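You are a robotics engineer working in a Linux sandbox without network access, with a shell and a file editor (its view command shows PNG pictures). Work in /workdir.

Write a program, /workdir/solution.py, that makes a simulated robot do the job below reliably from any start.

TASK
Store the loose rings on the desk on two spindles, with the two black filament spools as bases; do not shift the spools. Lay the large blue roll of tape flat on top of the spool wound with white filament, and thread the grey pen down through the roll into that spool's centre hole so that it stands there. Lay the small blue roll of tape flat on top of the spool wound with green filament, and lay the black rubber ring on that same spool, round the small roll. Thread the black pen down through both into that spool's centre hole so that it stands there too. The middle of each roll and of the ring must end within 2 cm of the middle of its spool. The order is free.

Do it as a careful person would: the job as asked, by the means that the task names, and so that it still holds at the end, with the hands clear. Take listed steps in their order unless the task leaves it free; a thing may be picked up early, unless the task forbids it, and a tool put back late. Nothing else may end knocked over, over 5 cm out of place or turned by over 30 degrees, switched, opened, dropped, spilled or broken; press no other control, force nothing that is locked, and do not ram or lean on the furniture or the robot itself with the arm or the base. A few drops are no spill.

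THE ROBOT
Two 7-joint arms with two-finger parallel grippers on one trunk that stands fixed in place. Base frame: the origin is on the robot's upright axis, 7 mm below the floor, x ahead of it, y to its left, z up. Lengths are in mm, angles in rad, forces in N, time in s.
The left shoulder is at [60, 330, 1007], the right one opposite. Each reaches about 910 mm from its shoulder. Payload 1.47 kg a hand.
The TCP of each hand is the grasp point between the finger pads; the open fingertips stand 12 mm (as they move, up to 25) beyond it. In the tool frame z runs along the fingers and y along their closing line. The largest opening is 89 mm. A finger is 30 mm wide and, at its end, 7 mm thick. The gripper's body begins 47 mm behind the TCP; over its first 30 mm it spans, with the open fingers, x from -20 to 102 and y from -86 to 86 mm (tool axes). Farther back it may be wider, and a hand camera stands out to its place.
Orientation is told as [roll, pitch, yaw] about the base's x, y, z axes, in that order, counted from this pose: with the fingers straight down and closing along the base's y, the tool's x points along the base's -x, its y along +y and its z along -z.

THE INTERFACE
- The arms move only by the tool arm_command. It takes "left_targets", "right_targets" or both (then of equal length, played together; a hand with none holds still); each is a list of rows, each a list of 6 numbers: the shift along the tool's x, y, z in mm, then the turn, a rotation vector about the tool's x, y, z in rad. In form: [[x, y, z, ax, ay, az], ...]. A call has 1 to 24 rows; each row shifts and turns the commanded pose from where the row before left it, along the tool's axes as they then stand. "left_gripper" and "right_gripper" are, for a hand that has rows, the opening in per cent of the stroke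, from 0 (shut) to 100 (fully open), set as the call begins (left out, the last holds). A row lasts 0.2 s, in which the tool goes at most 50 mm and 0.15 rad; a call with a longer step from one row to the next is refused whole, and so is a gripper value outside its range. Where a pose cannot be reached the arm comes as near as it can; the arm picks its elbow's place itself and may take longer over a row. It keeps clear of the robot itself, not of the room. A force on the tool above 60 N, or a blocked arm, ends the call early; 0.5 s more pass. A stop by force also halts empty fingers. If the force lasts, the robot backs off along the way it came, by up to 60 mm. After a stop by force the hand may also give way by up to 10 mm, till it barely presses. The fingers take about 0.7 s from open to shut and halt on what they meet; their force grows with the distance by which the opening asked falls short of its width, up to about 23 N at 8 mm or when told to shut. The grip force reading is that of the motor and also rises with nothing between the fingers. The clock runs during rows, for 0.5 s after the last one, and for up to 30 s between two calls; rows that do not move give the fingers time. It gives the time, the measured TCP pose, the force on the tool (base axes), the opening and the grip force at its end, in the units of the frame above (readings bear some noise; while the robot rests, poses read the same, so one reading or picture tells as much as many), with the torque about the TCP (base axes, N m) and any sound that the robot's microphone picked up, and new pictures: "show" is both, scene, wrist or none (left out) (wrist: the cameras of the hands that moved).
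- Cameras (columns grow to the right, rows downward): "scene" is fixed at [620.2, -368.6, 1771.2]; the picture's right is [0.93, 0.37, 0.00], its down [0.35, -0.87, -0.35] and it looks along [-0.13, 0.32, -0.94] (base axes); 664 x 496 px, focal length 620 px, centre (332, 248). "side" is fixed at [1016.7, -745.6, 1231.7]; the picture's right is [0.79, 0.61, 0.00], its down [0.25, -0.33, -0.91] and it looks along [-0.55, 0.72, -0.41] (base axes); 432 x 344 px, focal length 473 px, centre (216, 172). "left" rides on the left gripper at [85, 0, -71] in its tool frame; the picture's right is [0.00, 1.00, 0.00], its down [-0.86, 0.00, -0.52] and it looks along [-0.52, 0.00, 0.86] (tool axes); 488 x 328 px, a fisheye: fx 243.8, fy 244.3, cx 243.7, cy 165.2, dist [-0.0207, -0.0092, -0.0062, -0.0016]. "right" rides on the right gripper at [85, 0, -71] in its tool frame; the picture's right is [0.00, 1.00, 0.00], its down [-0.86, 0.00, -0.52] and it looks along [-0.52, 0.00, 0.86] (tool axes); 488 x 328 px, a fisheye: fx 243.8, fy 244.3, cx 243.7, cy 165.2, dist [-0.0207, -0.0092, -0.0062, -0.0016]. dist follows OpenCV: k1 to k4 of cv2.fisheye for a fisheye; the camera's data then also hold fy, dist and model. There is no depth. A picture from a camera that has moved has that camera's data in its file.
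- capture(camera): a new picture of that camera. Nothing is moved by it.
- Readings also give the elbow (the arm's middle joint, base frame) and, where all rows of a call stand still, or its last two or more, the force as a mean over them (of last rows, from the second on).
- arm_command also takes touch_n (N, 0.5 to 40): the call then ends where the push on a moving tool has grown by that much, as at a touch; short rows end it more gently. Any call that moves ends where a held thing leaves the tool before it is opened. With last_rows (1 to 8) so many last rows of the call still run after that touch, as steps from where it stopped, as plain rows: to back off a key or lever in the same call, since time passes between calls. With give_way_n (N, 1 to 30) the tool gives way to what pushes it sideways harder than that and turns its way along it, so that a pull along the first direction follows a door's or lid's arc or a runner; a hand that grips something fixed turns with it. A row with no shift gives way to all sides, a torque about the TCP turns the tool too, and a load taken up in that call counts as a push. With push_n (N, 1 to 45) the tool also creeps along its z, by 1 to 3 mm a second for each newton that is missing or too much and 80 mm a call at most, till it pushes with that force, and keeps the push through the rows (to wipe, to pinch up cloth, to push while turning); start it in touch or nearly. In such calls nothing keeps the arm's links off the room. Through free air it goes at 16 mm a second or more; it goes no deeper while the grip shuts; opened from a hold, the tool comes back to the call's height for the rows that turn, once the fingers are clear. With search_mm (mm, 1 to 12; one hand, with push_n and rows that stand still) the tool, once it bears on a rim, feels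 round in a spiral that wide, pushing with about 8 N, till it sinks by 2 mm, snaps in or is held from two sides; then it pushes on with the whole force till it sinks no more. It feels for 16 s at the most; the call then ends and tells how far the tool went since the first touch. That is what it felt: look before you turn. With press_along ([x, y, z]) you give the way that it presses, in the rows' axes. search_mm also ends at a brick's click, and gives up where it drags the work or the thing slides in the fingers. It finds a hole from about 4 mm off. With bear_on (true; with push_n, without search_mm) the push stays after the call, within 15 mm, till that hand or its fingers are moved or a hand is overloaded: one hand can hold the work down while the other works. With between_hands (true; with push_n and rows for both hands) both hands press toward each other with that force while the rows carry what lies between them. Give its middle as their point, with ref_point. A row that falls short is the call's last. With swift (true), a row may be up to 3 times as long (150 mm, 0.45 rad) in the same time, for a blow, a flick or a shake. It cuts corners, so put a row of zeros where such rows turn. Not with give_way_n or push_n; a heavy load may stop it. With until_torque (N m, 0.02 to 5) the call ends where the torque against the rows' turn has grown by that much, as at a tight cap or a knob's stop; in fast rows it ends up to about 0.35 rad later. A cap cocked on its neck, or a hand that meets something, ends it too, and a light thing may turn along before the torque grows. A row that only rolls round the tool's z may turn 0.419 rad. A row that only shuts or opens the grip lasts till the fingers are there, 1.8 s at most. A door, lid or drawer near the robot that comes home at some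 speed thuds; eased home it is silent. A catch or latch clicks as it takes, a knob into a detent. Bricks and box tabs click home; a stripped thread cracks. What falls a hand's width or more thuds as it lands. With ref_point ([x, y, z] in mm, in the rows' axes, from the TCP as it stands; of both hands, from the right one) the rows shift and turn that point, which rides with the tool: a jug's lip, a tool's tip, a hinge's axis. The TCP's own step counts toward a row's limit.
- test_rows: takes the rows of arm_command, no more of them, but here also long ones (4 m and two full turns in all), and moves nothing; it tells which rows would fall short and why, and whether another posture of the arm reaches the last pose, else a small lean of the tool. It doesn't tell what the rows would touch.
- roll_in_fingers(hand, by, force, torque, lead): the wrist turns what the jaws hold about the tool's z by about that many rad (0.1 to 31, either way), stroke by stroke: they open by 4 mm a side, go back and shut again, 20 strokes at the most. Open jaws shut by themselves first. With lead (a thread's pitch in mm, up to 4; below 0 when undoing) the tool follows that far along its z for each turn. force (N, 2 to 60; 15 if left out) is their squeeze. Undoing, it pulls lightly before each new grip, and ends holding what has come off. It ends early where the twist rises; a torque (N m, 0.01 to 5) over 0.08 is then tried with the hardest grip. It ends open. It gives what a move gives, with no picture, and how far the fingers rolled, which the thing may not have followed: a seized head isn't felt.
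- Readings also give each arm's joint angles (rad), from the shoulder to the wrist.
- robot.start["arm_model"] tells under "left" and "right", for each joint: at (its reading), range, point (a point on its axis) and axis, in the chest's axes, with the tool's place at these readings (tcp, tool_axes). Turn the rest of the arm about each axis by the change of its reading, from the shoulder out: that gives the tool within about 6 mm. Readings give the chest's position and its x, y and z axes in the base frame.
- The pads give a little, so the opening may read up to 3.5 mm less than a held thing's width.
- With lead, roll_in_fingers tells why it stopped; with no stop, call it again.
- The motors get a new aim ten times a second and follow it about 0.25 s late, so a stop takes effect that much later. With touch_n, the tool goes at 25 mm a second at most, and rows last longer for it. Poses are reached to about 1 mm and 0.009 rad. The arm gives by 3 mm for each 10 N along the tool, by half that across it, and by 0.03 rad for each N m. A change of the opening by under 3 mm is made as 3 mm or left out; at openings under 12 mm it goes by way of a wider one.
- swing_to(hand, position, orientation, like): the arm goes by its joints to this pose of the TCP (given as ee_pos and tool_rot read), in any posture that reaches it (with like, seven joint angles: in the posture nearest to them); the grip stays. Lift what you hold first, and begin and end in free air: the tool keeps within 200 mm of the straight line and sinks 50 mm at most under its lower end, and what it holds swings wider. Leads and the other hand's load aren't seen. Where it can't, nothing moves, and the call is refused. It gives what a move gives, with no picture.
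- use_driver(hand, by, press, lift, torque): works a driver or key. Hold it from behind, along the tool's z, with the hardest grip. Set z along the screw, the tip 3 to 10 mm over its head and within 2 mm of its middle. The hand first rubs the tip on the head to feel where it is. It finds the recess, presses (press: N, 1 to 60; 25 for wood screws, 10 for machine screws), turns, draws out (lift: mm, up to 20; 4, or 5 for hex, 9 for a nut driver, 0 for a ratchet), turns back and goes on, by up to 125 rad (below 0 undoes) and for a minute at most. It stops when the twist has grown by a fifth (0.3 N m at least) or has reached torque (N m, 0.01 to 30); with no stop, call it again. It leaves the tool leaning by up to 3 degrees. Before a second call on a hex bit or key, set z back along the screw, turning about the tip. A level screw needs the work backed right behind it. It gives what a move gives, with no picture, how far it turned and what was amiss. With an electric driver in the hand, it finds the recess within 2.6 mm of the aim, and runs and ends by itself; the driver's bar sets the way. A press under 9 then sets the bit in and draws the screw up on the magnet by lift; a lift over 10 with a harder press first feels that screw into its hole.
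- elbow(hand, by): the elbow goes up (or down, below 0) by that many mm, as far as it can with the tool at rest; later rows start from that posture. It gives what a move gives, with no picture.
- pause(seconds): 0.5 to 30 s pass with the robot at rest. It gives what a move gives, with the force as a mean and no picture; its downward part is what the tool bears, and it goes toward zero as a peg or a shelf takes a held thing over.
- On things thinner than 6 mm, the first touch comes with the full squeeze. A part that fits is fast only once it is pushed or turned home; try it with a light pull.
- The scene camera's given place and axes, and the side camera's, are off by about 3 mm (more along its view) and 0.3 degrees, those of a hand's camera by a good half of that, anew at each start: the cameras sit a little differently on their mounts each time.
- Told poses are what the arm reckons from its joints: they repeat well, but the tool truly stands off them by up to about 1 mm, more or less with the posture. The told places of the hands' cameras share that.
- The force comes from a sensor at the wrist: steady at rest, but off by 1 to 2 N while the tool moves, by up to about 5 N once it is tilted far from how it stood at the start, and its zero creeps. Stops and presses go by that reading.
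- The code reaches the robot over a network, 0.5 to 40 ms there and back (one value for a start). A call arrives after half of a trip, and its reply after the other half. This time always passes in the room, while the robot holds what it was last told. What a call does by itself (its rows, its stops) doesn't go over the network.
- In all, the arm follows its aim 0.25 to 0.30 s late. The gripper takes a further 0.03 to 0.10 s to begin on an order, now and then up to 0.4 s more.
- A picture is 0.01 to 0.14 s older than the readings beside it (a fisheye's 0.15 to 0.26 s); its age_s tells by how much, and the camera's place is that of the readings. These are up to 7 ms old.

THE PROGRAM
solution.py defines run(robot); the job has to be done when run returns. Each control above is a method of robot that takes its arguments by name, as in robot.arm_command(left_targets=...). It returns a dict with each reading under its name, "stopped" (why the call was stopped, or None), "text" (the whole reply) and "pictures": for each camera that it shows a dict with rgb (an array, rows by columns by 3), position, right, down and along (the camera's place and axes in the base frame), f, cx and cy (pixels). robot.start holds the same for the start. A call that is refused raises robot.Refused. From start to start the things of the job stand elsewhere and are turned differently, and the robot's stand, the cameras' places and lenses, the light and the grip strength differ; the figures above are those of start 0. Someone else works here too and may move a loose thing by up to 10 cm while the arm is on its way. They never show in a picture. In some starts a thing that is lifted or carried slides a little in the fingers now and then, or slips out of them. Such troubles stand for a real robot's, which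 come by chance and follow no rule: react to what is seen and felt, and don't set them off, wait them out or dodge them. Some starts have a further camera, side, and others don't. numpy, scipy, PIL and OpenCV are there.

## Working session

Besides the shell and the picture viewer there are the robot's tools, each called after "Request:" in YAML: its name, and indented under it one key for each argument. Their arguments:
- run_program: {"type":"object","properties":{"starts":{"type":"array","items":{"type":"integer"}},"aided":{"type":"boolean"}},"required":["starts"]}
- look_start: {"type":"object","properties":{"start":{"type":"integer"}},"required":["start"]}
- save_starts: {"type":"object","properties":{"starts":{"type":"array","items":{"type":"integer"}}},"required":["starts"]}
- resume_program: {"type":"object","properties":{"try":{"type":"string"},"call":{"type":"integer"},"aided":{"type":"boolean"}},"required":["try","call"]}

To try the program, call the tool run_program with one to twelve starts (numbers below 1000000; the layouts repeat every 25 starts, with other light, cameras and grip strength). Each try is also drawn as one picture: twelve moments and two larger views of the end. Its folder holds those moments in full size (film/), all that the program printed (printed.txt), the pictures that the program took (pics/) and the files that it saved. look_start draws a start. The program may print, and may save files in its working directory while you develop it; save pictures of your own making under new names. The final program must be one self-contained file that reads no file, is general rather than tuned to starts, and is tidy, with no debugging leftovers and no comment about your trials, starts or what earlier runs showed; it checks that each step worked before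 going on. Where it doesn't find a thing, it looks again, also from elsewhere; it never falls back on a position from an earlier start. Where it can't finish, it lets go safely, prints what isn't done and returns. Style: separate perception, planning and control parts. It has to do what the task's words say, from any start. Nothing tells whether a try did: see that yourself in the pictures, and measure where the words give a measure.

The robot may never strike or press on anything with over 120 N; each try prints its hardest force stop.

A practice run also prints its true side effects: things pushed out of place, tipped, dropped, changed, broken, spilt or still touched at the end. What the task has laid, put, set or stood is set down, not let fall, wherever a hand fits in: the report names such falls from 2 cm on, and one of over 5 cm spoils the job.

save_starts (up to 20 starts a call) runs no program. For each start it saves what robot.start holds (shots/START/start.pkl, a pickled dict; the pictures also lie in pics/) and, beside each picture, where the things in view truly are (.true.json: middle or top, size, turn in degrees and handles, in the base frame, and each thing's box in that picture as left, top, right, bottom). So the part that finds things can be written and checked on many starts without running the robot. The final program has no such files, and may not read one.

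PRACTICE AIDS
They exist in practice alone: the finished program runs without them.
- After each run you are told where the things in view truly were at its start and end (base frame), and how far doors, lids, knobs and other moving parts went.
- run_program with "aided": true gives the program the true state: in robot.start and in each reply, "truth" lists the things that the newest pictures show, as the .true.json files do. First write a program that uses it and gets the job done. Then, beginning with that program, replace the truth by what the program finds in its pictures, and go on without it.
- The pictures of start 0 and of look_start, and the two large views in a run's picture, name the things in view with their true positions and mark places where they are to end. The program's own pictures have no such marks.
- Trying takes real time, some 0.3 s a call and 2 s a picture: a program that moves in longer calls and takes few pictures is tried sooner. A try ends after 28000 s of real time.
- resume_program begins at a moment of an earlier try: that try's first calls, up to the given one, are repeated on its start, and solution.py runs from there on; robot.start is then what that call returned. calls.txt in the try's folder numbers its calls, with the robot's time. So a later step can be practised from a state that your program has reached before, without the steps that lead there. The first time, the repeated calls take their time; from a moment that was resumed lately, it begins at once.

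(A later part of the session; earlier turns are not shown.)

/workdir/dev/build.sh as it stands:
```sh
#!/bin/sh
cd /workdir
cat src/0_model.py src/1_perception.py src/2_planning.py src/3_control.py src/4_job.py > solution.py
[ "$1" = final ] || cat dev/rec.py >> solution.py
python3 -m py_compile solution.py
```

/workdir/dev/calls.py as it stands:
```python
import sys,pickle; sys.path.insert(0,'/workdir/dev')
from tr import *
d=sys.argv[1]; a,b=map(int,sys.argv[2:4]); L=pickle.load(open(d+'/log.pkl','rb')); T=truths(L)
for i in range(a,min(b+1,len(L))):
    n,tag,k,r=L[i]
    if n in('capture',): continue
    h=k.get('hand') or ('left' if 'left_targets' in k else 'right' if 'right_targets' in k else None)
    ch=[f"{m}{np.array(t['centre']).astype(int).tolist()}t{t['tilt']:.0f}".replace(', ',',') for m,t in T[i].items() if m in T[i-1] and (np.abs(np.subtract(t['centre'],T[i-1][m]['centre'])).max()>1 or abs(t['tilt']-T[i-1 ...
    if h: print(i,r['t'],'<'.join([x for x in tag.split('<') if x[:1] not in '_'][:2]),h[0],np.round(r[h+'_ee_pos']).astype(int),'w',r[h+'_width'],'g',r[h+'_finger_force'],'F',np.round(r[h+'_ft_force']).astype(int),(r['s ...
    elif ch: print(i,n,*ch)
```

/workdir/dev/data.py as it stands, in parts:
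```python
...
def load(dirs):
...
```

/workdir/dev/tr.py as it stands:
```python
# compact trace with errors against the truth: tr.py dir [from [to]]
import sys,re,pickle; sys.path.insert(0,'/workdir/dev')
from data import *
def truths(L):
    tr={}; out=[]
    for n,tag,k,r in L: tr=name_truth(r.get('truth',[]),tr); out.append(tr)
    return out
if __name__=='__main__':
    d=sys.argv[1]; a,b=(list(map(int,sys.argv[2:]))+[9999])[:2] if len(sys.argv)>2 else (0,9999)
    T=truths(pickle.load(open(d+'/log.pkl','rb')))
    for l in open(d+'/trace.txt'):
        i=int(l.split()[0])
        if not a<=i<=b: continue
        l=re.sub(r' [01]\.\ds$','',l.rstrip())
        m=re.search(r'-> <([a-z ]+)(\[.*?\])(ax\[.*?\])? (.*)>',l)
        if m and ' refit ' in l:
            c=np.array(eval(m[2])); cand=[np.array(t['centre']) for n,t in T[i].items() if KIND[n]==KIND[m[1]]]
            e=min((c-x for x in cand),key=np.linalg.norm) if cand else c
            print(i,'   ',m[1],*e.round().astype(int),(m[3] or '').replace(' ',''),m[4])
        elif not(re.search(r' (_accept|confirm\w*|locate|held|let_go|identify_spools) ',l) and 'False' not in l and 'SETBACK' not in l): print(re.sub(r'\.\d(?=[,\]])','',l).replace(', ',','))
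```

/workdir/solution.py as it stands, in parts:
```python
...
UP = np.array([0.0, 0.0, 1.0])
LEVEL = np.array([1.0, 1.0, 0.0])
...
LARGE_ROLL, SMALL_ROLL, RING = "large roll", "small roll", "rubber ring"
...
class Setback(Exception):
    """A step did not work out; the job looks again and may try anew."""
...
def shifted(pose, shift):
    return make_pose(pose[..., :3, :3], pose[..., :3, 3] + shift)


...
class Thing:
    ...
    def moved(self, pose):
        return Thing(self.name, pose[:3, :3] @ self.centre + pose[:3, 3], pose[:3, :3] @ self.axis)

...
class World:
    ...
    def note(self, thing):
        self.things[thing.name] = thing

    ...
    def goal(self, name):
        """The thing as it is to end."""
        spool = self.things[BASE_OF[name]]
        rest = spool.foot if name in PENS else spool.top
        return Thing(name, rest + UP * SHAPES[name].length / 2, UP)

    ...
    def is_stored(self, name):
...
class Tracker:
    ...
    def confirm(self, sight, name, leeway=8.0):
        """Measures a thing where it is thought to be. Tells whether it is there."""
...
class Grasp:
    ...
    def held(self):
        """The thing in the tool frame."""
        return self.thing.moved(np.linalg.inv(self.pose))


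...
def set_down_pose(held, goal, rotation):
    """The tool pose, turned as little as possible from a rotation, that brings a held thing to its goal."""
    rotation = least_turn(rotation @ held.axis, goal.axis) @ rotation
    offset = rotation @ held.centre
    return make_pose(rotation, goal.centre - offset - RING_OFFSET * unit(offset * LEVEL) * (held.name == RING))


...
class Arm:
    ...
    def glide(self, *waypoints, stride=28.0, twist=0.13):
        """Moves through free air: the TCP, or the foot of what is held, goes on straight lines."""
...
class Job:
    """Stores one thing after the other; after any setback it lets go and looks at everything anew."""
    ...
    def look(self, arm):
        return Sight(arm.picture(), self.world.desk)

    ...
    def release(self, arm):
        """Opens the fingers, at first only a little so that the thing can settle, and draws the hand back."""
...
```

Request:
resume_program:
  try: "036_start190"
  call: 61
  aided: true

```text
start 190: the program ran to its end; ended at 96 s after 8 calls; force stops 0; side effects: none; picture: runs/046_start190/film.png
truly, at the start (base frame, mm): masking tape middle [715.0, 155.0, 743.0], turned 32.0 degrees; filament spool middle [563.0, -44.0, 750.0], turned 126.0 degrees; pen middle [378.0, -30.0, 735.0], turned -37.0 degrees; insulating tape middle [524.0, 141.0, 740.0], turned 22.0 degrees; filament spool middle [676.0, -236.0, 750.0], turned -152.0 degrees; ball stand middle [829.0, -80.0, 740.0], turned 46.0 degrees; pen middle [464.0, -199.0, 735.0], turned -33.0 degrees; keyboard esc key middle [724.0, -354.0, 745.0], slid to -0.0 (shut 0.0, open 3.0); keyboard letter z key middle [748.0, -351.0, 745.0], slid to -0.0 (shut 0.0, open 3.0); keyboard letter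 a key middle [758.0, -333.0, 745.0], slid to -0.0 (shut 0.0, open 3.0); keyboard letter x key middle [760.0, -367.0, 745.0], slid to -0.0 (shut 0.0, open 3.0); keyboard letter s key middle [770.0, -348.0, 745.0], slid to -0.0 (shut 0.0, open 3.0); keyboard letter q key middle [770.0, -316.0, 745.0], slid to -0.0 (shut 0.0, open 3.0); keyboard letter c key middle [772.0, -382.0, 745.0], slid to -0.0 (shut 0.0, open 3.0); keyboard letter w key middle [782.0, -332.0, 745.0], slid to -0.0 (shut 0.0, open 3.0); keyboard letter d key middle [782.0, -364.0, 745.0], slid to -0.0 (shut 0.0, open 3.0)
truly, at the end (base frame, mm): masking tape middle [715.0, 155.0, 743.0], turned 32.0 degrees; filament spool middle [563.0, -44.0, 750.0], turned 126.0 degrees; pen middle [378.0, -30.0, 735.0], turned -37.0 degrees; insulating tape middle [674.0, -236.0, 780.0], turned -19.0 degrees; filament spool middle [676.0, -236.0, 750.0], turned -152.0 degrees; ball stand middle [669.0, -232.0, 780.0], turned -55.0 degrees; pen middle [464.0, -199.0, 735.0], turned -33.0 degrees; keyboard esc key middle [724.0, -354.0, 745.0], slid to -0.0 (shut 0.0, open 3.0); keyboard one key middle [780.0, -298.0, 745.0], slid to -0.0 (shut 0.0, open 3.0); keyboard letter q key middle [770.0, -316.0, 745.0], slid to -0.0 (shut 0.0, open 3.0); keyboard letter a key middle [758.0, -333.0, 745.0], slid to -0.0 (shut 0.0, open 3.0); keyboard letter z key middle [748.0, -351.0, 745.0], slid to -0.0 (shut 0.0, open 3.0); keyboard two key middle [792.0, -313.0, 745.0], slid to -0.0 (shut 0.0, open 3.0); keyboard letter w key middle [782.0, -332.0, 745.0], slid to -0.0 (shut 0.0, open 3.0); keyboard letter s key middle [770.0, -348.0, 745.0], slid to -0.0 (shut 0.0, open 3.0); keyboard letter x key middle [760.0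, -367.0, 745.0], slid to -0.0 (shut 0.0, open 3.0)
truly, parts that move: keyboard esc key slides from 0 (shut) to 3 (open) mm: -0 at the start, -0 to -0 on the way, -0 at the end; keyboard letter z key slides from 0 (shut) to 3 (open) mm: -0 at the start, -0 to -0 on the way, -0 at the end; keyboard letter a key slides from 0 (shut) to 3 (open) mm: -0 at the start, -0 to -0 on the way, -0 at the end; keyboard letter x key slides from 0 (shut) to 3 (open) mm: -0 at the start, -0 to -0 on the way, -0 at the end; keyboard letter s key slides from 0 (shut) to 3 (open) mm: -0 at the start, -0 to -0 on the way, -0 at the end; keyboard letter q key slides from 0 (shut) to 3 (open) mm: -0 at the start, -0 to -0 on the way, -0 at the end; keyboard letter c key slides from 0 (shut) to 3 (open) mm: -0 at the start, -0 to -0 on the way, -0 at the end; keyboard letter w key slides from 0 (shut) to 3 (open) mm: -0 at the start, -0 to -0 on the way, -0 at the end
start 806.5 w 20.3 F [-0.1, -0.5, -2.1] T [0.13, 0.09, 0.02] (676, -236, 750, 0) (669, -232, 784, 1)
True
touch 803.4 w 20.3 F [-0.1, -0.3, -2.2] T [0.1, 0.08, 0.02] (676, -236, 750, 0) (669, -233, 782, 0)
open 803.4 w 24.6 F [-0.2, -0.4, 0.1] T [0.05, -0.03, 0.03] (676, -236, 750, 0) (669, -232, 780, 0)
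rest 803.4 w 24.6 F [-0.2, -0.3, 0.0] T [0.03, -0.04, 0.03] (676, -236, 750, 0) (669, -232, 780, 0)
```

```bash
cd /workdir && cat > dev/hang.py <<'EOF'
ROUNDS=4
Job.undone=lambda self:[n for n in (SMALL_ROLL,RING) if not self.world.is_stored(n)]
_pd=Job.put_down; _once=[]
def put_down(self,arm,goal):
    if goal.name!=RING or _once: return _pd(self,arm,goal)
    _once.append(1); rng=np.random.default_rng(int(abs(self.robot.start['pictures']['scene']['position'][0])*10))
    final=set_down_pose(arm.held,goal,arm.aim[:3,:3]); a=rng.uniform(0,2*np.pi); off=np.array([np.cos(a),np.sin(a),0])*rng.uniform(24,40)
    off-=(arm.held.moved(final).centre-goal.centre)*LEVEL
    arm.glide(shifted(final,off+UP*39),shifted(final,off+UP*22),stride=8)
    self.world.note(goal); self.release(arm)
    if not self.tracker.confirm(self.look(arm),RING): raise Setback('test: the ring is off')
Job.put_down=put_down
EOF
dev/build.sh && cat dev/hang.py >> solution.py
```

```text
(no output)
```

Request:
run_program:
  starts: [190,188,192,195,197]
  aided: true

```text
start 190: the program ran to its end; ended at 410 s after 260 calls; force stops 0; side effects: filament green was pushed out of place; picture: runs/047_start190/film.png
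truly, at the start (base frame, mm): masking tape middle [715.0, 155.0, 743.0], turned 32.0 degrees; filament spool middle [563.0, -44.0, 750.0], turned 126.0 degrees; pen middle [378.0, -30.0, 735.0], turned -37.0 degrees; insulating tape middle [524.0, 141.0, 740.0], turned 22.0 degrees; filament spool middle [676.0, -236.0, 750.0], turned -152.0 degrees; ball stand middle [829.0, -80.0, 740.0], turned 46.0 degrees; pen middle [464.0, -199.0, 735.0], turned -33.0 degrees; keyboard esc key middle [724.0, -354.0, 745.0], slid to -0.0 (shut 0.0, open 3.0); keyboard letter z key middle [748.0, -351.0, 745.0], slid to -0.0 (shut 0.0, open 3.0); keyboard letter a key middle [758.0, -333.0, 745.0], slid to -0.0 (shut 0.0, open 3.0); keyboard letter x key middle [760.0, -367.0, 745.0], slid to -0.0 (shut 0.0, open 3.0); keyboard letter s key middle [770.0, -348.0, 745.0], slid to -0.0 (shut 0.0, open 3.0); keyboard letter q key middle [770.0, -316.0, 745.0], slid to -0.0 (shut 0.0, open 3.0); keyboard letter c key middle [772.0, -382.0, 745.0], slid to -0.0 (shut 0.0, open 3.0); keyboard letter w key middle [782.0, -332.0, 745.0], slid to -0.0 (shut 0.0, open 3.0); keyboard letter d key middle [782.0, -364.0, 745.0], slid to -0.0 (shut 0.0, open 3.0)
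truly, at the end (base frame, mm): masking tape middle [715.0, 155.0, 743.0], turned 32.0 degrees; filament spool middle [563.0, -44.0, 750.0], turned 126.0 degrees; pen middle [378.0, -30.0, 735.0], turned -37.0 degrees; insulating tape middle [596.0, -177.0, 740.0], turned -52.0 degrees; filament spool middle [718.0, -205.0, 750.0], turned -149.0 degrees; ball stand middle [762.0, -168.0, 768.0], turned -49.0 degrees; pen middle [464.0, -199.0, 735.0], turned -33.0 degrees; flannel shirt middle [437.0, 626.0, 1430.0], turned -49.0 degrees
truly, parts that move: keyboard esc key slides from 0 (shut) to 3 (open) mm: -0 at the start, -0 to -0 on the way, -0 at the end; keyboard letter z key slides from 0 (shut) to 3 (open) mm: -0 at the start, -0 to -0 on the way, -0 at the end; keyboard letter a key slides from 0 (shut) to 3 (open) mm: -0 at the start, -0 to -0 on the way, -0 at the end; keyboard letter x key slides from 0 (shut) to 3 (open) mm: -0 at the start, -0 to -0 on the way, -0 at the end; keyboard letter s key slides from 0 (shut) to 3 (open) mm: -0 at the start, -0 to -0 on the way, -0 at the end; keyboard letter q key slides from 0 (shut) to 3 (open) mm: -0 at the start, -0 to -0 on the way, -0 at the end; keyboard letter c key slides from 0 (shut) to 3 (open) mm: -0 at the start, -0 to -0 on the way, -0 at the end; keyboard letter w key slides from 0 (shut) to 3 (open) mm: -0 at the start, -0 to -0 on the way, -0 at the end
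Setback: test: the ring is off.
Setback: the small roll did not go down to its place.
Setback: the small roll did not go down to its place.
Setback: the small roll did not go down to its place.
Not done: the small roll was not found.
Not done: the rubber ring is not on the green spool.

start 188: the program ran to its end; ended at 111 s after 79 calls; force stops 0; side effects: ball stand was let fall 2 cm into its place; picture: runs/047_start188/film.png
truly, at the start (base frame, mm): masking tape middle [634.0, 30.0, 756.0], turned -92.0 degrees; filament spool middle [513.0, -133.0, 763.0], turned 137.0 degrees; pen middle [519.0, 77.0, 748.0], turned -151.0 degrees; insulating tape middle [375.0, -76.0, 753.0], turned -32.0 degrees; filament spool middle [644.0, -322.0, 763.0], turned 87.0 degrees; ball stand middle [792.0, -194.0, 753.0], turned 52.0 degrees; pen middle [447.0, -243.0, 748.0], turned -78.0 degrees; keyboard esc key middle [710.0, -430.0, 758.0], slid to -0.0 (shut 0.0, open 3.0); keyboard letter z key middle [734.0, -427.0, 758.0], slid to -0.0 (shut 0.0, open 3.0); keyboard letter a key middle [744.0, -409.0, 758.0], slid to -0.0 (shut 0.0, open 3.0); keyboard letter x key middle [746.0, -442.0, 758.0], slid to -0.0 (shut 0.0, open 3.0); flannel shirt middle [427.0, 552.0, 1443.0], turned -49.0 degrees; keyboard letter q key middle [756.0, -392.0, 758.0], slid to -0.0 (shut 0.0, open 3.0); keyboard letter s key middle [757.0, -424.0, 758.0], slid to -0.0 (shut 0.0, open 3.0); keyboard one key middle [767.0, -374.0, 758.0], slid to -0.0 (shut 0.0, open 3.0); keyboard letter w key middle [768.0, -407.0, 758.0], slid to -0.0 (shut 0.0, open 3.0)
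truly, at the end (base frame, mm): masking tape middle [634.0, 30.0, 756.0], turned -92.0 degrees; filament spool middle [513.0, -133.0, 763.0], turned 137.0 degrees; pen middle [519.0, 77.0, 748.0], turned -151.0 degrees; insulating tape middle [644.0, -323.0, 793.0], turned -66.0 degrees; filament spool middle [644.0, -322.0, 763.0], turned 87.0 degrees; ball stand middle [634.0, -291.0, 789.0], turned -50.0 degrees; pen middle [447.0, -243.0, 748.0], turned -78.0 degrees; flannel shirt middle [427.0, 552.0, 1443.0], turned -49.0 degrees
truly, parts that move: keyboard esc key slides from 0 (shut) to 3 (open) mm: -0 at the start, -0 to -0 on the way, -0 at the end; keyboard letter z key slides from 0 (shut) to 3 (open) mm: -0 at the start, -0 to -0 on the way, -0 at the end; keyboard letter a key slides from 0 (shut) to 3 (open) mm: -0 at the start, -0 to -0 on the way, -0 at the end; keyboard letter x key slides from 0 (shut) to 3 (open) mm: -0 at the start, -0 to -0 on the way, -0 at the end; keyboard letter q key slides from 0 (shut) to 3 (open) mm: -0 at the start, -0 to -0 on the way, -0 at the end; keyboard letter s key slides from 0 (shut) to 3 (open) mm: -0 at the start, -0 to -0 on the way, -0 at the end; keyboard one key slides from 0 (shut) to 3 (open) mm: -0 at the start, -0 to -0 on the way, -0 at the end; keyboard letter w key slides from 0 (shut) to 3 (open) mm: -0 at the start, -0 to -0 on the way, -0 at the end

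start 192: the program ran to its end; ended at 112 s after 78 calls; force stops 0; side effects: ball stand was let fall 3 cm into its place; picture: runs/047_start192/film.png
truly, at the start (base frame, mm): masking tape middle [413.0, 609.0, 757.0], turned 13.0 degrees; filament spool middle [535.0, 419.0, 765.0], turned -7.0 degrees; pen middle [454.0, 288.0, 749.0], turned -149.0 degrees; insulating tape middle [344.0, 376.0, 754.0], turned 106.0 degrees; filament spool middle [685.0, 175.0, 765.0], turned 158.0 degrees; ball stand middle [743.0, 569.0, 755.0], turned 12.0 degrees; pen middle [445.0, 170.0, 749.0], turned -161.0 degrees; rubber stress toy middle [596.0, 568.0, 771.0], turned -7.0 degrees
truly, at the end (base frame, mm): masking tape middle [413.0, 609.0, 757.0], turned 13.0 degrees; filament spool middle [535.0, 419.0, 765.0], turned -7.0 degrees; pen middle [454.0, 288.0, 749.0], turned -149.0 degrees; insulating tape middle [687.0, 172.0, 794.0], turned 85.0 degrees; filament spool middle [690.0, 168.0, 765.0], turned 157.0 degrees; ball stand middle [663.0, 197.0, 786.0], turned 52.0 degrees; pen middle [445.0, 170.0, 749.0], turned -161.0 degrees; flannel shirt middle [-44.0, 741.0, 1444.0], turned -7.0 degrees
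truly, parts that move: keyboard one key slides from 0 (shut) to 3 (open) mm: -0 at the start, -0 to -0 on the way, -0 at the end; keyboard letter q key slides from 0 (shut) to 3 (open) mm: -0 at the start, -0 to -0 on the way, -0 at the end; keyboard two key slides from 0 (shut) to 3 (open) mm: -0 at the start, -0 to -0 on the way, -0 at the end; keyboard letter a key slides from 0 (shut) to 3 (open) mm: -0 at the start, -0 to -0 on the way, -0 at the end; keyboard esc key slides from 0 (shut) to 3 (open) mm: -0 at the start, -0 to -0 on the way, -0 at the end; keyboard letter z key slides from 0 (shut) to 3 (open) mm: -0 at the start, -0 to -0 on the way, -0 at the end; keyboard letter s key slides from 0 (shut) to 3 (open) mm: -0 at the start, -0 to -0 on the way, -0 at the end; keyboard letter w key slides from 0 (shut) to 3 (open) mm: -0 at the start, -0 to -0 on the way, -0 at the end

start 195: the program ran to its end; ended at 404 s after 301 calls; force stops 0; side effects: none; picture: runs/047_start195/film.png
truly, at the start (base frame, mm): masking tape middle [554.0, 207.0, 760.0], turned -145.0 degrees; filament spool middle [566.0, 3.0, 768.0], turned -47.0 degrees; pen middle [483.0, 123.0, 752.0], turned 117.0 degrees; insulating tape middle [450.0, -56.0, 757.0], turned 23.0 degrees; filament spool middle [622.0, -160.0, 768.0], turned 25.0 degrees; ball stand middle [794.0, -49.0, 758.0], turned -47.0 degrees; pen middle [547.0, -293.0, 752.0], turned -17.0 degrees; keyboard esc key middle [685.0, -336.0, 763.0], slid to -0.0 (shut 0.0, open 3.0); keyboard letter z key middle [708.0, -332.0, 763.0], slid to -0.0 (shut 0.0, open 3.0); keyboard letter a key middle [718.0, -314.0, 763.0], slid to -0.0 (shut 0.0, open 3.0); keyboard letter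 q key middle [729.0, -297.0, 763.0], slid to -0.0 (shut 0.0, open 3.0); keyboard one key middle [739.0, -278.0, 763.0], slid to -0.0 (shut 0.0, open 3.0)
truly, at the end (base frame, mm): masking tape middle [554.0, 207.0, 760.0], turned -145.0 degrees; filament spool middle [566.0, 3.0, 768.0], turned -47.0 degrees; pen middle [483.0, 123.0, 752.0], turned 117.0 degrees; insulating tape middle [622.0, -160.0, 797.0], turned 0.0 degrees; filament spool middle [622.0, -160.0, 768.0], turned 25.0 degrees; ball stand middle [598.0, -131.0, 791.0], turned -73.0 degrees; pen middle [547.0, -293.0, 752.0], turned -17.0 degrees; flannel shirt middle [364.0, 634.0, 1447.0], turned -47.0 degrees
truly, parts that move: keyboard esc key slides from 0 (shut) to 3 (open) mm: -0 at the start, -0 to -0 on the way, -0 at the end; keyboard letter z key slides from 0 (shut) to 3 (open) mm: -0 at the start, -0 to -0 on the way, -0 at the end; keyboard letter a key slides from 0 (shut) to 3 (open) mm: -0 at the start, -0 to -0 on the way, -0 at the end; keyboard letter q key slides from 0 (shut) to 3 (open) mm: -0 at the start, -0 to -0 on the way, -0 at the end; keyboard one key slides from 0 (shut) to 3 (open) mm: -0 at the start, -0 to -0 on the way, -0 at the end; keyboard two key slides from 0 (shut) to 3 (open) mm: -0 at the start, -0 to -0 on the way, -0 at the end; keyboard letter w key slides from 0 (shut) to 3 (open) mm: -0 at the start, -0 to -0 on the way, -0 at the end; keyboard letter s key slides from 0 (shut) to 3 (open) mm: -0 at the start, -0 to -0 on the way, -0 at the end
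Setback: the rubber ring is no longer where it was.
Setback: the rubber ring could not be gripped.
Setback: the green spool was not found.
Setback: the rubber ring could not be gripped.
Not done: the rubber ring is not on the green spool.

start 197: the program ran to its end; ended at 239 s after 159 calls; force stops 0; side effects: none; picture: runs/047_start197/film.png
truly, at the start (base frame, mm): masking tape middle [564.0, 364.0, 745.0], turned -38.0 degrees; filament spool middle [549.0, 68.0, 753.0], turned -58.0 degrees; pen middle [322.0, 1.0, 737.0], turned -46.0 degrees; insulating tape middle [381.0, 121.0, 742.0], turned -51.0 degrees; filament spool middle [638.0, -150.0, 753.0], turned -115.0 degrees; ball stand middle [815.0, 104.0, 743.0], turned -38.0 degrees; pen middle [441.0, -113.0, 737.0], turned 21.0 degrees; rubber stress toy middle [711.0, 189.0, 759.0], turned -38.0 degrees; keyboard esc key middle [713.0, -242.0, 748.0], slid to -0.0 (shut 0.0, open 3.0); keyboard letter z key middle [736.0, -235.0, 748.0], slid to -0.0 (shut 0.0, open 3.0); keyboard letter a key middle [743.0, -215.0, 748.0], slid to -0.0 (shut 0.0, open 3.0); keyboard letter q key middle [751.0, -197.0, 748.0], slid to -0.0 (shut 0.0, open 3.0); keyboard letter x key middle [750.0, -248.0, 748.0], slid to -0.0 (shut 0.0, open 3.0); keyboard one key middle [758.0, -177.0, 748.0], slid to -0.0 (shut 0.0, open 3.0); keyboard letter s key middle [757.0, -228.0, 748.0], slid to -0.0 (shut 0.0, open 3.0); keyboard letter w key middle [766.0, -210.0, 748.0], slid to -0.0 (shut 0.0, open 3.0)
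truly, at the end (base frame, mm): masking tape middle [564.0, 364.0, 745.0], turned -38.0 degrees; filament spool middle [549.0, 68.0, 753.0], turned -58.0 degrees; pen middle [322.0, 1.0, 737.0], turned -46.0 degrees; insulating tape middle [636.0, -149.0, 782.0], turned -87.0 degrees; filament spool middle [638.0, -150.0, 753.0], turned -115.0 degrees; ball stand middle [630.0, -151.0, 783.0], turned -29.0 degrees; pen middle [441.0, -113.0, 737.0], turned 21.0 degrees; flannel shirt middle [256.0, 671.0, 1432.0], turned -38.0 degrees
truly, parts that move: keyboard esc key slides from 0 (shut) to 3 (open) mm: -0 at the start, -0 to -0 on the way, -0 at the end; keyboard letter z key slides from 0 (shut) to 3 (open) mm: -0 at the start, -0 to -0 on the way, -0 at the end; keyboard letter a key slides from 0 (shut) to 3 (open) mm: -0 at the start, -0 to -0 on the way, -0 at the end; keyboard letter q key slides from 0 (shut) to 3 (open) mm: -0 at the start, -0 to -0 on the way, -0 at the end; keyboard letter x key slides from 0 (shut) to 3 (open) mm: -0 at the start, -0 to -0 on the way, -0 at the end; keyboard one key slides from 0 (shut) to 3 (open) mm: -0 at the start, -0 to -0 on the way, -0 at the end; keyboard letter s key slides from 0 (shut) to 3 (open) mm: -0 at the start, -0 to -0 on the way, -0 at the end; keyboard letter w key slides from 0 (shut) to 3 (open) mm: -0 at the start, -0 to -0 on the way, -0 at the end
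Setback: the small roll slipped.
Setback: the left arm did not get through: it fell short.
```

```bash
cd /workdir && for s in 188 192 195; do echo == $s; python dev/calls.py runs/047_start$s 54 64 | cut -c1-170; awk '$1>=58 && $1<=80' runs/047_start$s/trace.txt | grep -E "_accept|confirm_stack" | grep -E "ring|green|small"| cut -c1-170; done
```

```text
== 188
55 75.5 glide<carry r [ 666 -259  849] w 22.0 g 28.2 F [ 0  0 -1]  rubber ring[645,-314,832]t0
56 78.0 glide<put_down r [ 653 -243  830] w 22.0 g 28.0 F [ 0  0 -1]  rubber ring[633,-298,813]t0
57 79.0 set_opening<release r [ 654 -243  831] w 23.9 g 0.1 F [0 0 0]  rubber ring[634,-291,789]t36
59 82.2 set_opening<release r [ 654 -243  831] w 30.1 g 0.0 F [0 0 0] 
60 84.7 glide<release r [ 654 -243  951] w 30.1 g 0.2 F [0 0 0] 
63 88.0 swing<travel r [ 262 -501 1077] w 30.1 g 0.1 F [0 0 0] 
62    _accept [<rubber ring[640.1, -311.9, 791.7] v1.14 e0.53 c1.00> 0.45] -> True 0.0s
72  confirm_stack [green spool] -> <green spool[644.5, -323.4, 763.8] v3.42 e0.59 c0.76> 0.2s
72   _accept [<small roll[645.0, -324.4, 793.3] v1.44 e0.65 c0.68> 0.45] -> True 0.0s
72   _accept [<rubber ring[633.9, -325.0, 791.7] v1.14 e0.49 c0.80> 0.45] -> True 0.0s
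75  confirm_stack [green spool] -> <green spool[642.4, -320.9, 763.8] v3.27 e0.57 c0.76> 0.2s
78  confirm_stack [green spool] -> <green spool[644.3, -318.1, 763.8] v2.85 e0.49 c0.78> 0.1s
78   _accept [<green spool[643.0, -322.3, 763.8] v0.39 e0.88 c1.00>] -> True 0.0s
== 192
55 78.7 glide<carry l [716 120 851] w 21.8 g 27.7 F [ 0  0 -2]  rubber ring[687,170,834]t1
56 81.9 glide<put_down l [682 150 832] w 21.8 g 27.4 F [ 0  0 -2]  rubber ring[653,201,815]t1
57 82.8 set_opening<release l [682 150 832] w 24.2 g 0.1 F [0 0 0]  rubber ring[663,197,786]t33 small roll[687,172,794]t0 green spool[690,168,765]t0
59 86.0 set_opening<release l [682 150 832] w 30.0 g 0.1 F [0 0 0] 
60 88.6 glide<release l [682 151 952] w 30.0 g 0.0 F [-1  0  0] 
63 92.3 swing<travel l [ 203  553 1077] w 30.0 g 0.0 F [0 0 0] 
62    _accept [<rubber ring[682.7, 175.5, 792.5] v1.14 e0.48 c1.00> 0.45] -> True 0.0s
71  confirm_stack [green spool] -> <green spool[685.6, 172.2, 764.4] v3.08 e0.47 c0.83> 0.2s
71   _accept [<small roll[684.2, 173.9, 793.9] v1.44 e0.68 c0.64> 0.45] -> True 0.0s
71   _accept [<rubber ring[675.1, 186.0, 792.5] v1.05 e0.59 c0.90> 0.45] -> True 0.0s
74  confirm_stack [green spool] -> <green spool[686.2, 172.5, 764.4] v3.36 e0.47 c0.81> 0.1s
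77  confirm_stack [green spool] -> <green spool[683.2, 175.8, 764.4] v2.95 e0.64 c0.82> 0.1s
== 195
55 71.4 glide<carry r [ 568 -198  855] w 21.8 g 27.7 F [0 0 0]  rubber ring[616,-165,836]t0
56 74.4 glide<put_down r [ 553 -165  838] w 21.8 g 28.1 F [ 0  0 -1]  rubber ring[602,-131,819]t0
57 75.4 set_opening<release r [ 553 -165  838] w 24.3 g 0.1 F [0 0 0]  rubber ring[598,-131,791]t34
59 78.6 set_opening<release r [ 553 -165  838] w 29.4 g 0.1 F [0 0 0] 
60 81.2 glide<release r [ 544 -153  957] w 29.4 g 0.1 F [0 0 0] 
63 84.5 swing<travel r [ 552 -142  933] w 29.4 g 0.1 F [0 0 0] 
64 85.7 set_opening<pick_up r [ 552 -142  933] w 41.6 g 0.0 F [0 0 0] 
62    _accept [<rubber ring[610.8, -142.8, 796.5] v1.02 e0.63 c0.96> 0.45] -> True 0.0s
66    _accept [<rubber ring[602.0, -135.0, 796.5] v1.00 e0.67 c1.00>] -> True 0.0s
69    _accept [<rubber ring[603.0, -134.9, 796.5] v0.83 e0.57 c1.00> 0.45] -> True 0.0s
73    _accept [<rubber ring[600.4, -130.7, 796.5] v0.77 e0.51 c1.00> 0.45] -> True 0.0s
80    _accept [<rubber ring[609.2, -141.8, 796.5] v0.98 e0.52 c0.98>] -> True 0.0s
```

```bash
cd /workdir && awk '$1>=76 && $1<=175' runs/047_start195/trace.txt | grep -vE " (confirm|locate|let_go|confirm_neighbours) |pen|large" | sed 's/\.[0-9]\([],]\)/\1/g; s/, /,/g; s/ [0-9.]*s$//' | cut -c1-150; echo; python dev/calls.py runs/047_start190 54 130 | grep -E "ring|roll|spool" | cut -c1-190
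```

```text
76  pick_up [G(right cost2.7 lean0 o42 [552,-143,813]) rubber ring[621,-159,797]] -> False
76  next_move [rubber ring] -> [G(right cost2.0 lean0 o42 [559,-89,813]) rubber ring[621,-159,797]]
80    _accept [<rubber ring[609,-141,796] v0.98 e0.52 c0.98>] -> True
80   adjusted [G(right cost2.0 lean0 o42 [559,-89,813]) rubber ring[621,-159,797]] -> G(right cost2.0 lean0 o42 [568,-100,813])
83    _accept [<rubber ring[611,-142,796] v0.85 e0.34 c0.96> 0.45] -> False
84  pick_up [G(right cost2.0 lean0 o42 [559,-89,813]) rubber ring[621,-159,797]] -> False
84  next_move [rubber ring] -> [G(right cost2.6 lean0 o42 [568,-100,813]) rubber ring[621,-159,797]]
88    _accept [<rubber ring[609,-142,796] v0.99 e0.53 c1.00>] -> True
88   adjusted [G(right cost2.6 lean0 o42 [568,-100,813]) rubber ring[621,-159,797]] -> G(right cost2.6 lean0 o42 [568,-100,813])
91    _accept [<rubber ring[610,-147,796] v0.82 e0.42 c0.92> 0.45] -> False
92  pick_up [G(right cost2.6 lean0 o42 [568,-100,813]) rubber ring[621,-159,797]] -> False
92  next_move [rubber ring] -> [G(right cost2.6 lean0 o42 [568,-100,813]) rubber ring[621,-159,797]]
96    _accept [<rubber ring[609,-142,796] v0.98 e0.49 c1.00>] -> True
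96   adjusted [G(right cost2.6 lean0 o42 [568,-100,813]) rubber ring[621,-159,797]] -> G(right cost2.6 lean0 o42 [568,-100,813])
99    _accept [<rubber ring[611,-142,796] v0.86 e0.36 c0.96> 0.45] -> False
100  pick_up [G(right cost2.6 lean0 o42 [568,-100,813]) rubber ring[621,-159,797]] -> False
100  next_move [rubber ring] -> [G(right cost2.8 lean0 o42 [639,-91,813]) rubber ring[621,-159,797]]
104    _accept [<rubber ring[619,-150,796] v1.14 e0.43 c0.99>] -> False
104  pick_up [G(right cost2.8 lean0 o42 [639,-91,813]) rubber ring[621,-159,797]] -> SETBACK the rubber ring is no longer where it was
104 store [rubber ring] -> SETBACK the rubber ring is no longer where it was
110  confirm_stack [white spool] -> <white spool[564,3,767] v1.39 e0.99 c1.00>
113  confirm_stack [green spool] -> <green spool[621,-159,767] v3.07 e0.69 c0.84>
113   _accept [<small roll[620,-157,797] v1.44 e0.70 c0.71> 0.45] -> True
113   _accept [<rubber ring[610,-142,796] v1.04 e0.63 c0.96> 0.45] -> True
113 survey [] -> None
113  next_move [rubber ring] -> [G(left cost3.0 lean0 o42 [553,-128,813]) rubber ring[621,-159,797]]
117    _accept [<rubber ring[611,-149,796] v1.14 e0.54 c0.96>] -> True
117   adjusted [G(left cost3.0 lean0 o42 [553,-128,813]) rubber ring[621,-159,797]] -> G(left cost3.0 lean0 o42 [554,-135,813])
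120    _accept [<rubber ring[609,-151,796] v0.87 e0.40 c0.99> 0.45] -> False
121  pick_up [G(left cost3.0 lean0 o42 [553,-128,813]) rubber ring[621,-159,797]] -> False
121  next_move [rubber ring] -> [G(left cost2.8 lean0 o42 [554,-135,813]) rubber ring[621,-159,797]]
125    _accept [<rubber ring[608,-151,796] v1.11 e0.48 c1.00>] -> True
125   adjusted [G(left cost2.8 lean0 o42 [554,-135,813]) rubber ring[621,-159,797]] -> G(left cost2.8 lean0 o42 [552,-136,813])
128    _accept [<rubber ring[608,-150,796] v0.86 e0.39 c0.99> 0.45] -> False
129  pick_up [G(left cost2.8 lean0 o42 [554,-135,813]) rubber ring[621,-159,797]] -> False
129  next_move [rubber ring] -> [G(left cost2.8 lean0 o42 [552,-136,813]) rubber ring[621,-159,797]]
133    _accept [<rubber ring[608,-151,796] v1.11 e0.48 c1.00>] -> True
133   adjusted [G(left cost2.8 lean0 o42 [552,-136,813]) rubber ring[621,-159,797]] -> G(left cost2.8 lean0 o42 [551,-136,813])
136    _accept [<rubber ring[608,-151,796] v0.87 e0.39 c0.98> 0.45] -> False
137  pick_up [G(left cost2.8 lean0 o42 [552,-136,813]) rubber ring[621,-159,797]] -> False
137  next_move [rubber ring] -> [G(left cost2.8 lean0 o42 [551,-136,813]) rubber ring[621,-159,797]]
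141    _accept [<rubber ring[608,-150,796] v1.11 e0.48 c1.00>] -> True
141   adjusted [G(left cost2.8 lean0 o42 [551,-136,813]) rubber ring[621,-159,797]] -> G(left cost2.8 lean0 o42 [552,-135,813])
144    _accept [<rubber ring[606,-150,796] v0.87 e0.41 c0.98> 0.45] -> False
145  pick_up [G(left cost2.8 lean0 o42 [551,-136,813]) rubber ring[621,-159,797]] -> False
145  next_move [rubber ring] -> [G(left cost3.0 lean0 o42 [552,-135,813]) rubber ring[621,-159,797]]
149    _accept [<rubber ring[603,-136,796] v1.02 e0.69 c1.00>] -> True
149   adjusted [G(left cost3.0 lean0 o42 [552,-135,813]) rubber ring[621,-159,797]] -> G(left cost3.0 lean0 o42 [547,-121,813])
152    _accept [<rubber ring[605,-133,796] v0.87 e0.48 c1.00> 0.45] -> True
154   descend [G(left cost3.0 lean0 o42 [547,-121,813])] -> True
156    _accept [<rubber ring[604,-128,796] v0.82 e0.46 c1.00> 0.45] -> True
157  pick_up [G(left cost3.0 lean0 o42 [552,-135,813]) rubber ring[621,-159,797]] -> False
157  next_move [rubber ring] -> [G(left cost2.9 lean10 o42 [616,-71,816]) rubber ring[621,-159,797]]
161    _accept [<rubber ring[614,-144,796] v1.13 e0.53 c1.00>] -> True
161   adjusted [G(left cost2.9 lean10 o42 [616,-71,816]) rubber ring[621,-159,797]] -> G(left cost2.9 lean10 o42 [627,-87,816])
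164    _accept [<rubber ring[616,-147,796] v0.98 e0.40 c1.00> 0.45] -> False
165  pick_up [G(left cost2.9 lean10 o42 [616,-71,816]) rubber ring[621,-159,797]] -> False
165 store [rubber ring] -> SETBACK the rubber ring could not be gripped
170  confirm_stack [white spool] -> <white spool[565,3,767] v1.39 e1.00 c1.00>
173  confirm_stack [green spool] -> <green spool[622,-159,767] v3.40 e0.56 c0.81>
173   _accept [<small roll[622,-158,797] v1.31 e0.70 c0.72> 0.45] -> True
173   _accept [<rubber ring[612,-160,796] v1.14 e0.50 c0.89> 0.45] -> True

55 79.2 glide<carry r [ 621 -199  840] w 19.9 g 22.6 F [ 0  0 -2]  rubber ring[673,-226,809]t17 small roll[573,-248,740]t0
56 82.0 glide<put_down r [ 653 -196  825] w 19.9 g 22.9 F [0 1 3]  rubber ring[705,-224,796]t15
57 84.4 set_opening<release r [ 652 -196  825] w 24.6 g 0.1 F [-1 -1  2]  rubber ring[707,-211,773]t25 green spool[675,-238,750]t0
60 90.4 glide<release r [ 665 -172  936] w 30.4 g 0.0 F [0 0 0]  rubber ring[708,-211,771]t31
109 172.4 glide<carry r [ 575 -248  854] w 62.0 g 18.9 F [0 0 0]  small roll[574,-248,837]t0
112 175.4 glide<carry r [ 678 -235  854] w 62.0 g 18.4 F [0 0 0]  small roll[677,-235,837]t0
113 176.8 glide<carry r [ 678 -236  826] w 62.0 g 18.6 F [-1 -1  2]  rubber ring[717,-205,773]t16 small roll[677,-235,808]t0
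116 179.2 glide<lower r [ 677 -236  824] w 62.0 g 18.7 F [0 0 1]  rubber ring[718,-205,774]t14
117 180.1 feel<lower r [ 677 -236  825] w 62.0 g 19.2 F [0 0 1] row 2 : the force on the tool changed by a rubber ring[719,-204,773]t16 green spool[679,-237,750]t0
120 183.6 feel<lower r [ 677 -236  825] w 62.0 g 18.9 F [0 0 2] row 3 : the force on the tool changed by a rubber ring[721,-203,774]t15 green spool[681,-235,750]t0
122 189.0 glide<let_go r [ 574 -248  782] w 62.0 g 19.2 F [0 0 0]  rubber ring[722,-203,769]t28 small roll[573,-247,765]t1
123 194.4 feel<let_go r [ 574 -248  758] w 62.0 g 18.8 F [0 0 0]  small roll[573,-248,741]t1
```

```bash
cd /workdir && cat > dev/ringgrip.py <<'EOF'
import sys,pickle,glob,os; sys.path.insert(0,'/workdir/dev')
from tr import *
from scipy.spatial.transform import Rotation
FD=np.diag([-1.,1,-1]); out=[]
for d in sys.argv[1:]:
    if not os.path.exists(d+'/log.pkl'): continue
    L=pickle.load(open(d+'/log.pkl','rb'))
    if 'truth' not in L[0][3]: continue
    T=truths(L); slips=open(d+'/printed.txt').read().count('slipped') if os.path.exists(d+'/printed.txt') else -1
    for i,(n,tag,k,r) in enumerate(L):
        if 'carry<carry' in tag and 'pick_up' in L[i-1][1]:
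            h='left' if 'left_targets' in k else 'right'; t=L[i-1][3]
            g=T[i-1].get('rubber ring'); p=np.array(t[h+'_ee_pos'])
            if np.linalg.norm(p-g['centre'])>80 or not 19<t[h+'_width']<23: continue
            R=Rotation.from_euler('xyz',t[h+'_tool_rot']).as_matrix()@FD
            js=[]
            for j in range(i,len(L)):
                if 'carry' not in L[j][1]: break
                if L[j][0]=='arm_command': js.append(j)
            z=L[i+1][3]
            if h+'_torque' not in z: continue
            out.append((np.linalg.norm(z[h+'_torque'][:2]),'%s l%.0f w%.1f g%.0f tilts%s sl%d'%(d.split('start')[1],np.degrees(R[2,0]),t[h+'_width'],t[h+'_finger_force'],','.join(str(T[j]['rubber ring']['tilt']) for j in js),slips)))
for a,b in sorted(out): print('%.2f'%a,b,end=' | ')
EOF
python dev/ringgrip.py runs/02[3-9]_* runs/03[0-7]_* runs/047_*
```

```text
0.00 151 l0 w22.0 g28 tilts0,0 sl0 | 0.01 56 l20 w21.1 g26 tilts0,2 sl2 | 0.01 197 l10 w21.4 g28 tilts0,0 sl1 | 0.02 195 l-10 w21.8 g28 tilts0,0 sl0 | 0.03 188 l-0 w22.3 g28 tilts0,0 sl0 | 0.03 161 l27 w20.9 g25 tilts0,0 sl2 | 0.04 51 l0 w21.8 g28 tilts0,0 sl0 | 0.04 130 l0 w21.6 g26 tilts0,0,1 sl0 | 0.04 192 l0 w22.2 g28 tilts0,1 sl0 | 0.04 51 l-0 w21.4 g28 tilts0,0 sl0 | 0.05 197 l-10 w21.1 g28 tilts0,4 sl1 | 0.05 30 l0 w21.5 g28 tilts0,0 sl0 | 0.05 85 l27 w21.1 g26 tilts0,0 sl0 | 0.06 57 l19 w20.4 g28 tilts0,1 sl0 | 0.06 76 l-0 w21.6 g27 tilts0,0 sl2 | 0.06 153 l20 w22.5 g20 tilts0,0 sl3 | 0.06 50 l10 w22.4 g24 tilts1,0 sl1 | 0.06 51 l-9 w21.1 g28 tilts35,5 sl0 | 0.07 27 l-19 w21.2 g27 tilts0,1 sl0 | 0.07 77 l-20 w20.0 g21 tilts1,0 sl0 | 0.07 33 l-10 w20.9 g27 tilts0,0 sl0 | 0.07 100 l-10 w21.6 g28 tilts0,0 sl0 | 0.07 50 l10 w21.9 g25 tilts1,1 sl0 | 0.07 54 l27 w21.1 g27 tilts0,0 sl0 | 0.07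 88 l0 w21.6 g28 tilts0,1 sl0 | 0.07 133 l10 w22.4 g28 tilts0,0,0 sl0 | 0.07 75 l-10 w22.3 g28 tilts1,1 sl0 | 0.08 105 l-10 w22.9 g28 tilts0,1 sl1 | 0.08 82 l-19 w22.0 g28 tilts0,0 sl0 | 0.08 53 l20 w21.1 g25 tilts0,1 sl1 | 0.08 50 l0 w21.9 g25 tilts21,6 sl0 | 0.08 79 l20 w21.6 g28 tilts0,0 sl0 | 0.09 152 l-20 w21.2 g28 tilts0,0 sl1 | 0.09 160 l27 w20.8 g26 tilts0,1 sl1 | 0.09 125 l10 w21.6 g28 tilts0,0 sl0 | 0.09 156 l-20 w22.4 g28 tilts0,0 sl0 | 0.09 54 l27 w20.7 g27 tilts0,0 sl0 | 0.09 87 l-19 w21.6 g28 tilts1,2 sl0 | 0.10 91 l43 w19.2 g24 tilts0,0 sl0 | 0.10 159 l20 w21.2 g28 tilts0,0 sl0 | 0.10 16 l43 w20.8 g28 tilts0,1 sl0 | 0.11 50 l0 w21.9 g25 tilts0,0 sl1 | 0.11 163 l0 w21.7 g22 tilts0,0 sl0 | 0.12 112 l-20 w22.0 g28 tilts0,0 sl0 | 0.12 162 l-10 w20.8 g28 tilts0,0 sl0 | 0.12 190 l19 w20.3 g25 tilts0,7 sl1 | 0.12 78 l19 w22.0 g28 tilts0,0 sl2 | 0.13 55 l0 w21.6 g28 tilts0,5 sl0 | 0.13 58 l10 w22.4 g28 tilts0,0 sl0 | 0.13 50 l0 w21.9 g25 tilts2,8 sl1 | 0.13 78 l20 w22.0 g27 tilts0,16 sl2 | 0.14 66 l42 w19.5 g25 tilts1,1 sl0 | 0.14 31 l-19 w21.6 g28 tilts0,1 sl1 | 0.14 80 l0 w21.1 g28 tilts0,0 sl0 | 0.14 52 l-20 w20.4 g26 tilts0,1 sl0 | 0.15 41 l43 w19.5 g24 tilts0,0 sl0 | 0.16 157 l-19 w22.0 g28 tilts1,1 sl2 | 0.16 162 l-19 w21.6 g28 tilts32 sl0 | 0.16 164 l-19 w22.4 g28 tilts0,0 sl0 | 0.17 154 l27 w20.1 g26 tilts0,0 sl0 | 0.17 89 l20 w21.9 g27 tilts1,0 sl0 | 0.18 52 l-3 w19.6 g24 tilts34,3 sl0 | 0.18 190 l-20 w20.7 g24 tilts0,17 sl0 | 0.19 59 l-20 w21.1 g22 tilts0,1 sl1 | 0.21 162 l-20 w20.3 g26 tilts0,12 sl0 | 0.22 81 l20 w21.9 g28 tilts0,0 sl0 | 0.22 52 l20 w21.3 g28 tilts1,1 sl0 | 0.25 61 l27 w20.8 g29 tilts0,0 sl0 | 
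```

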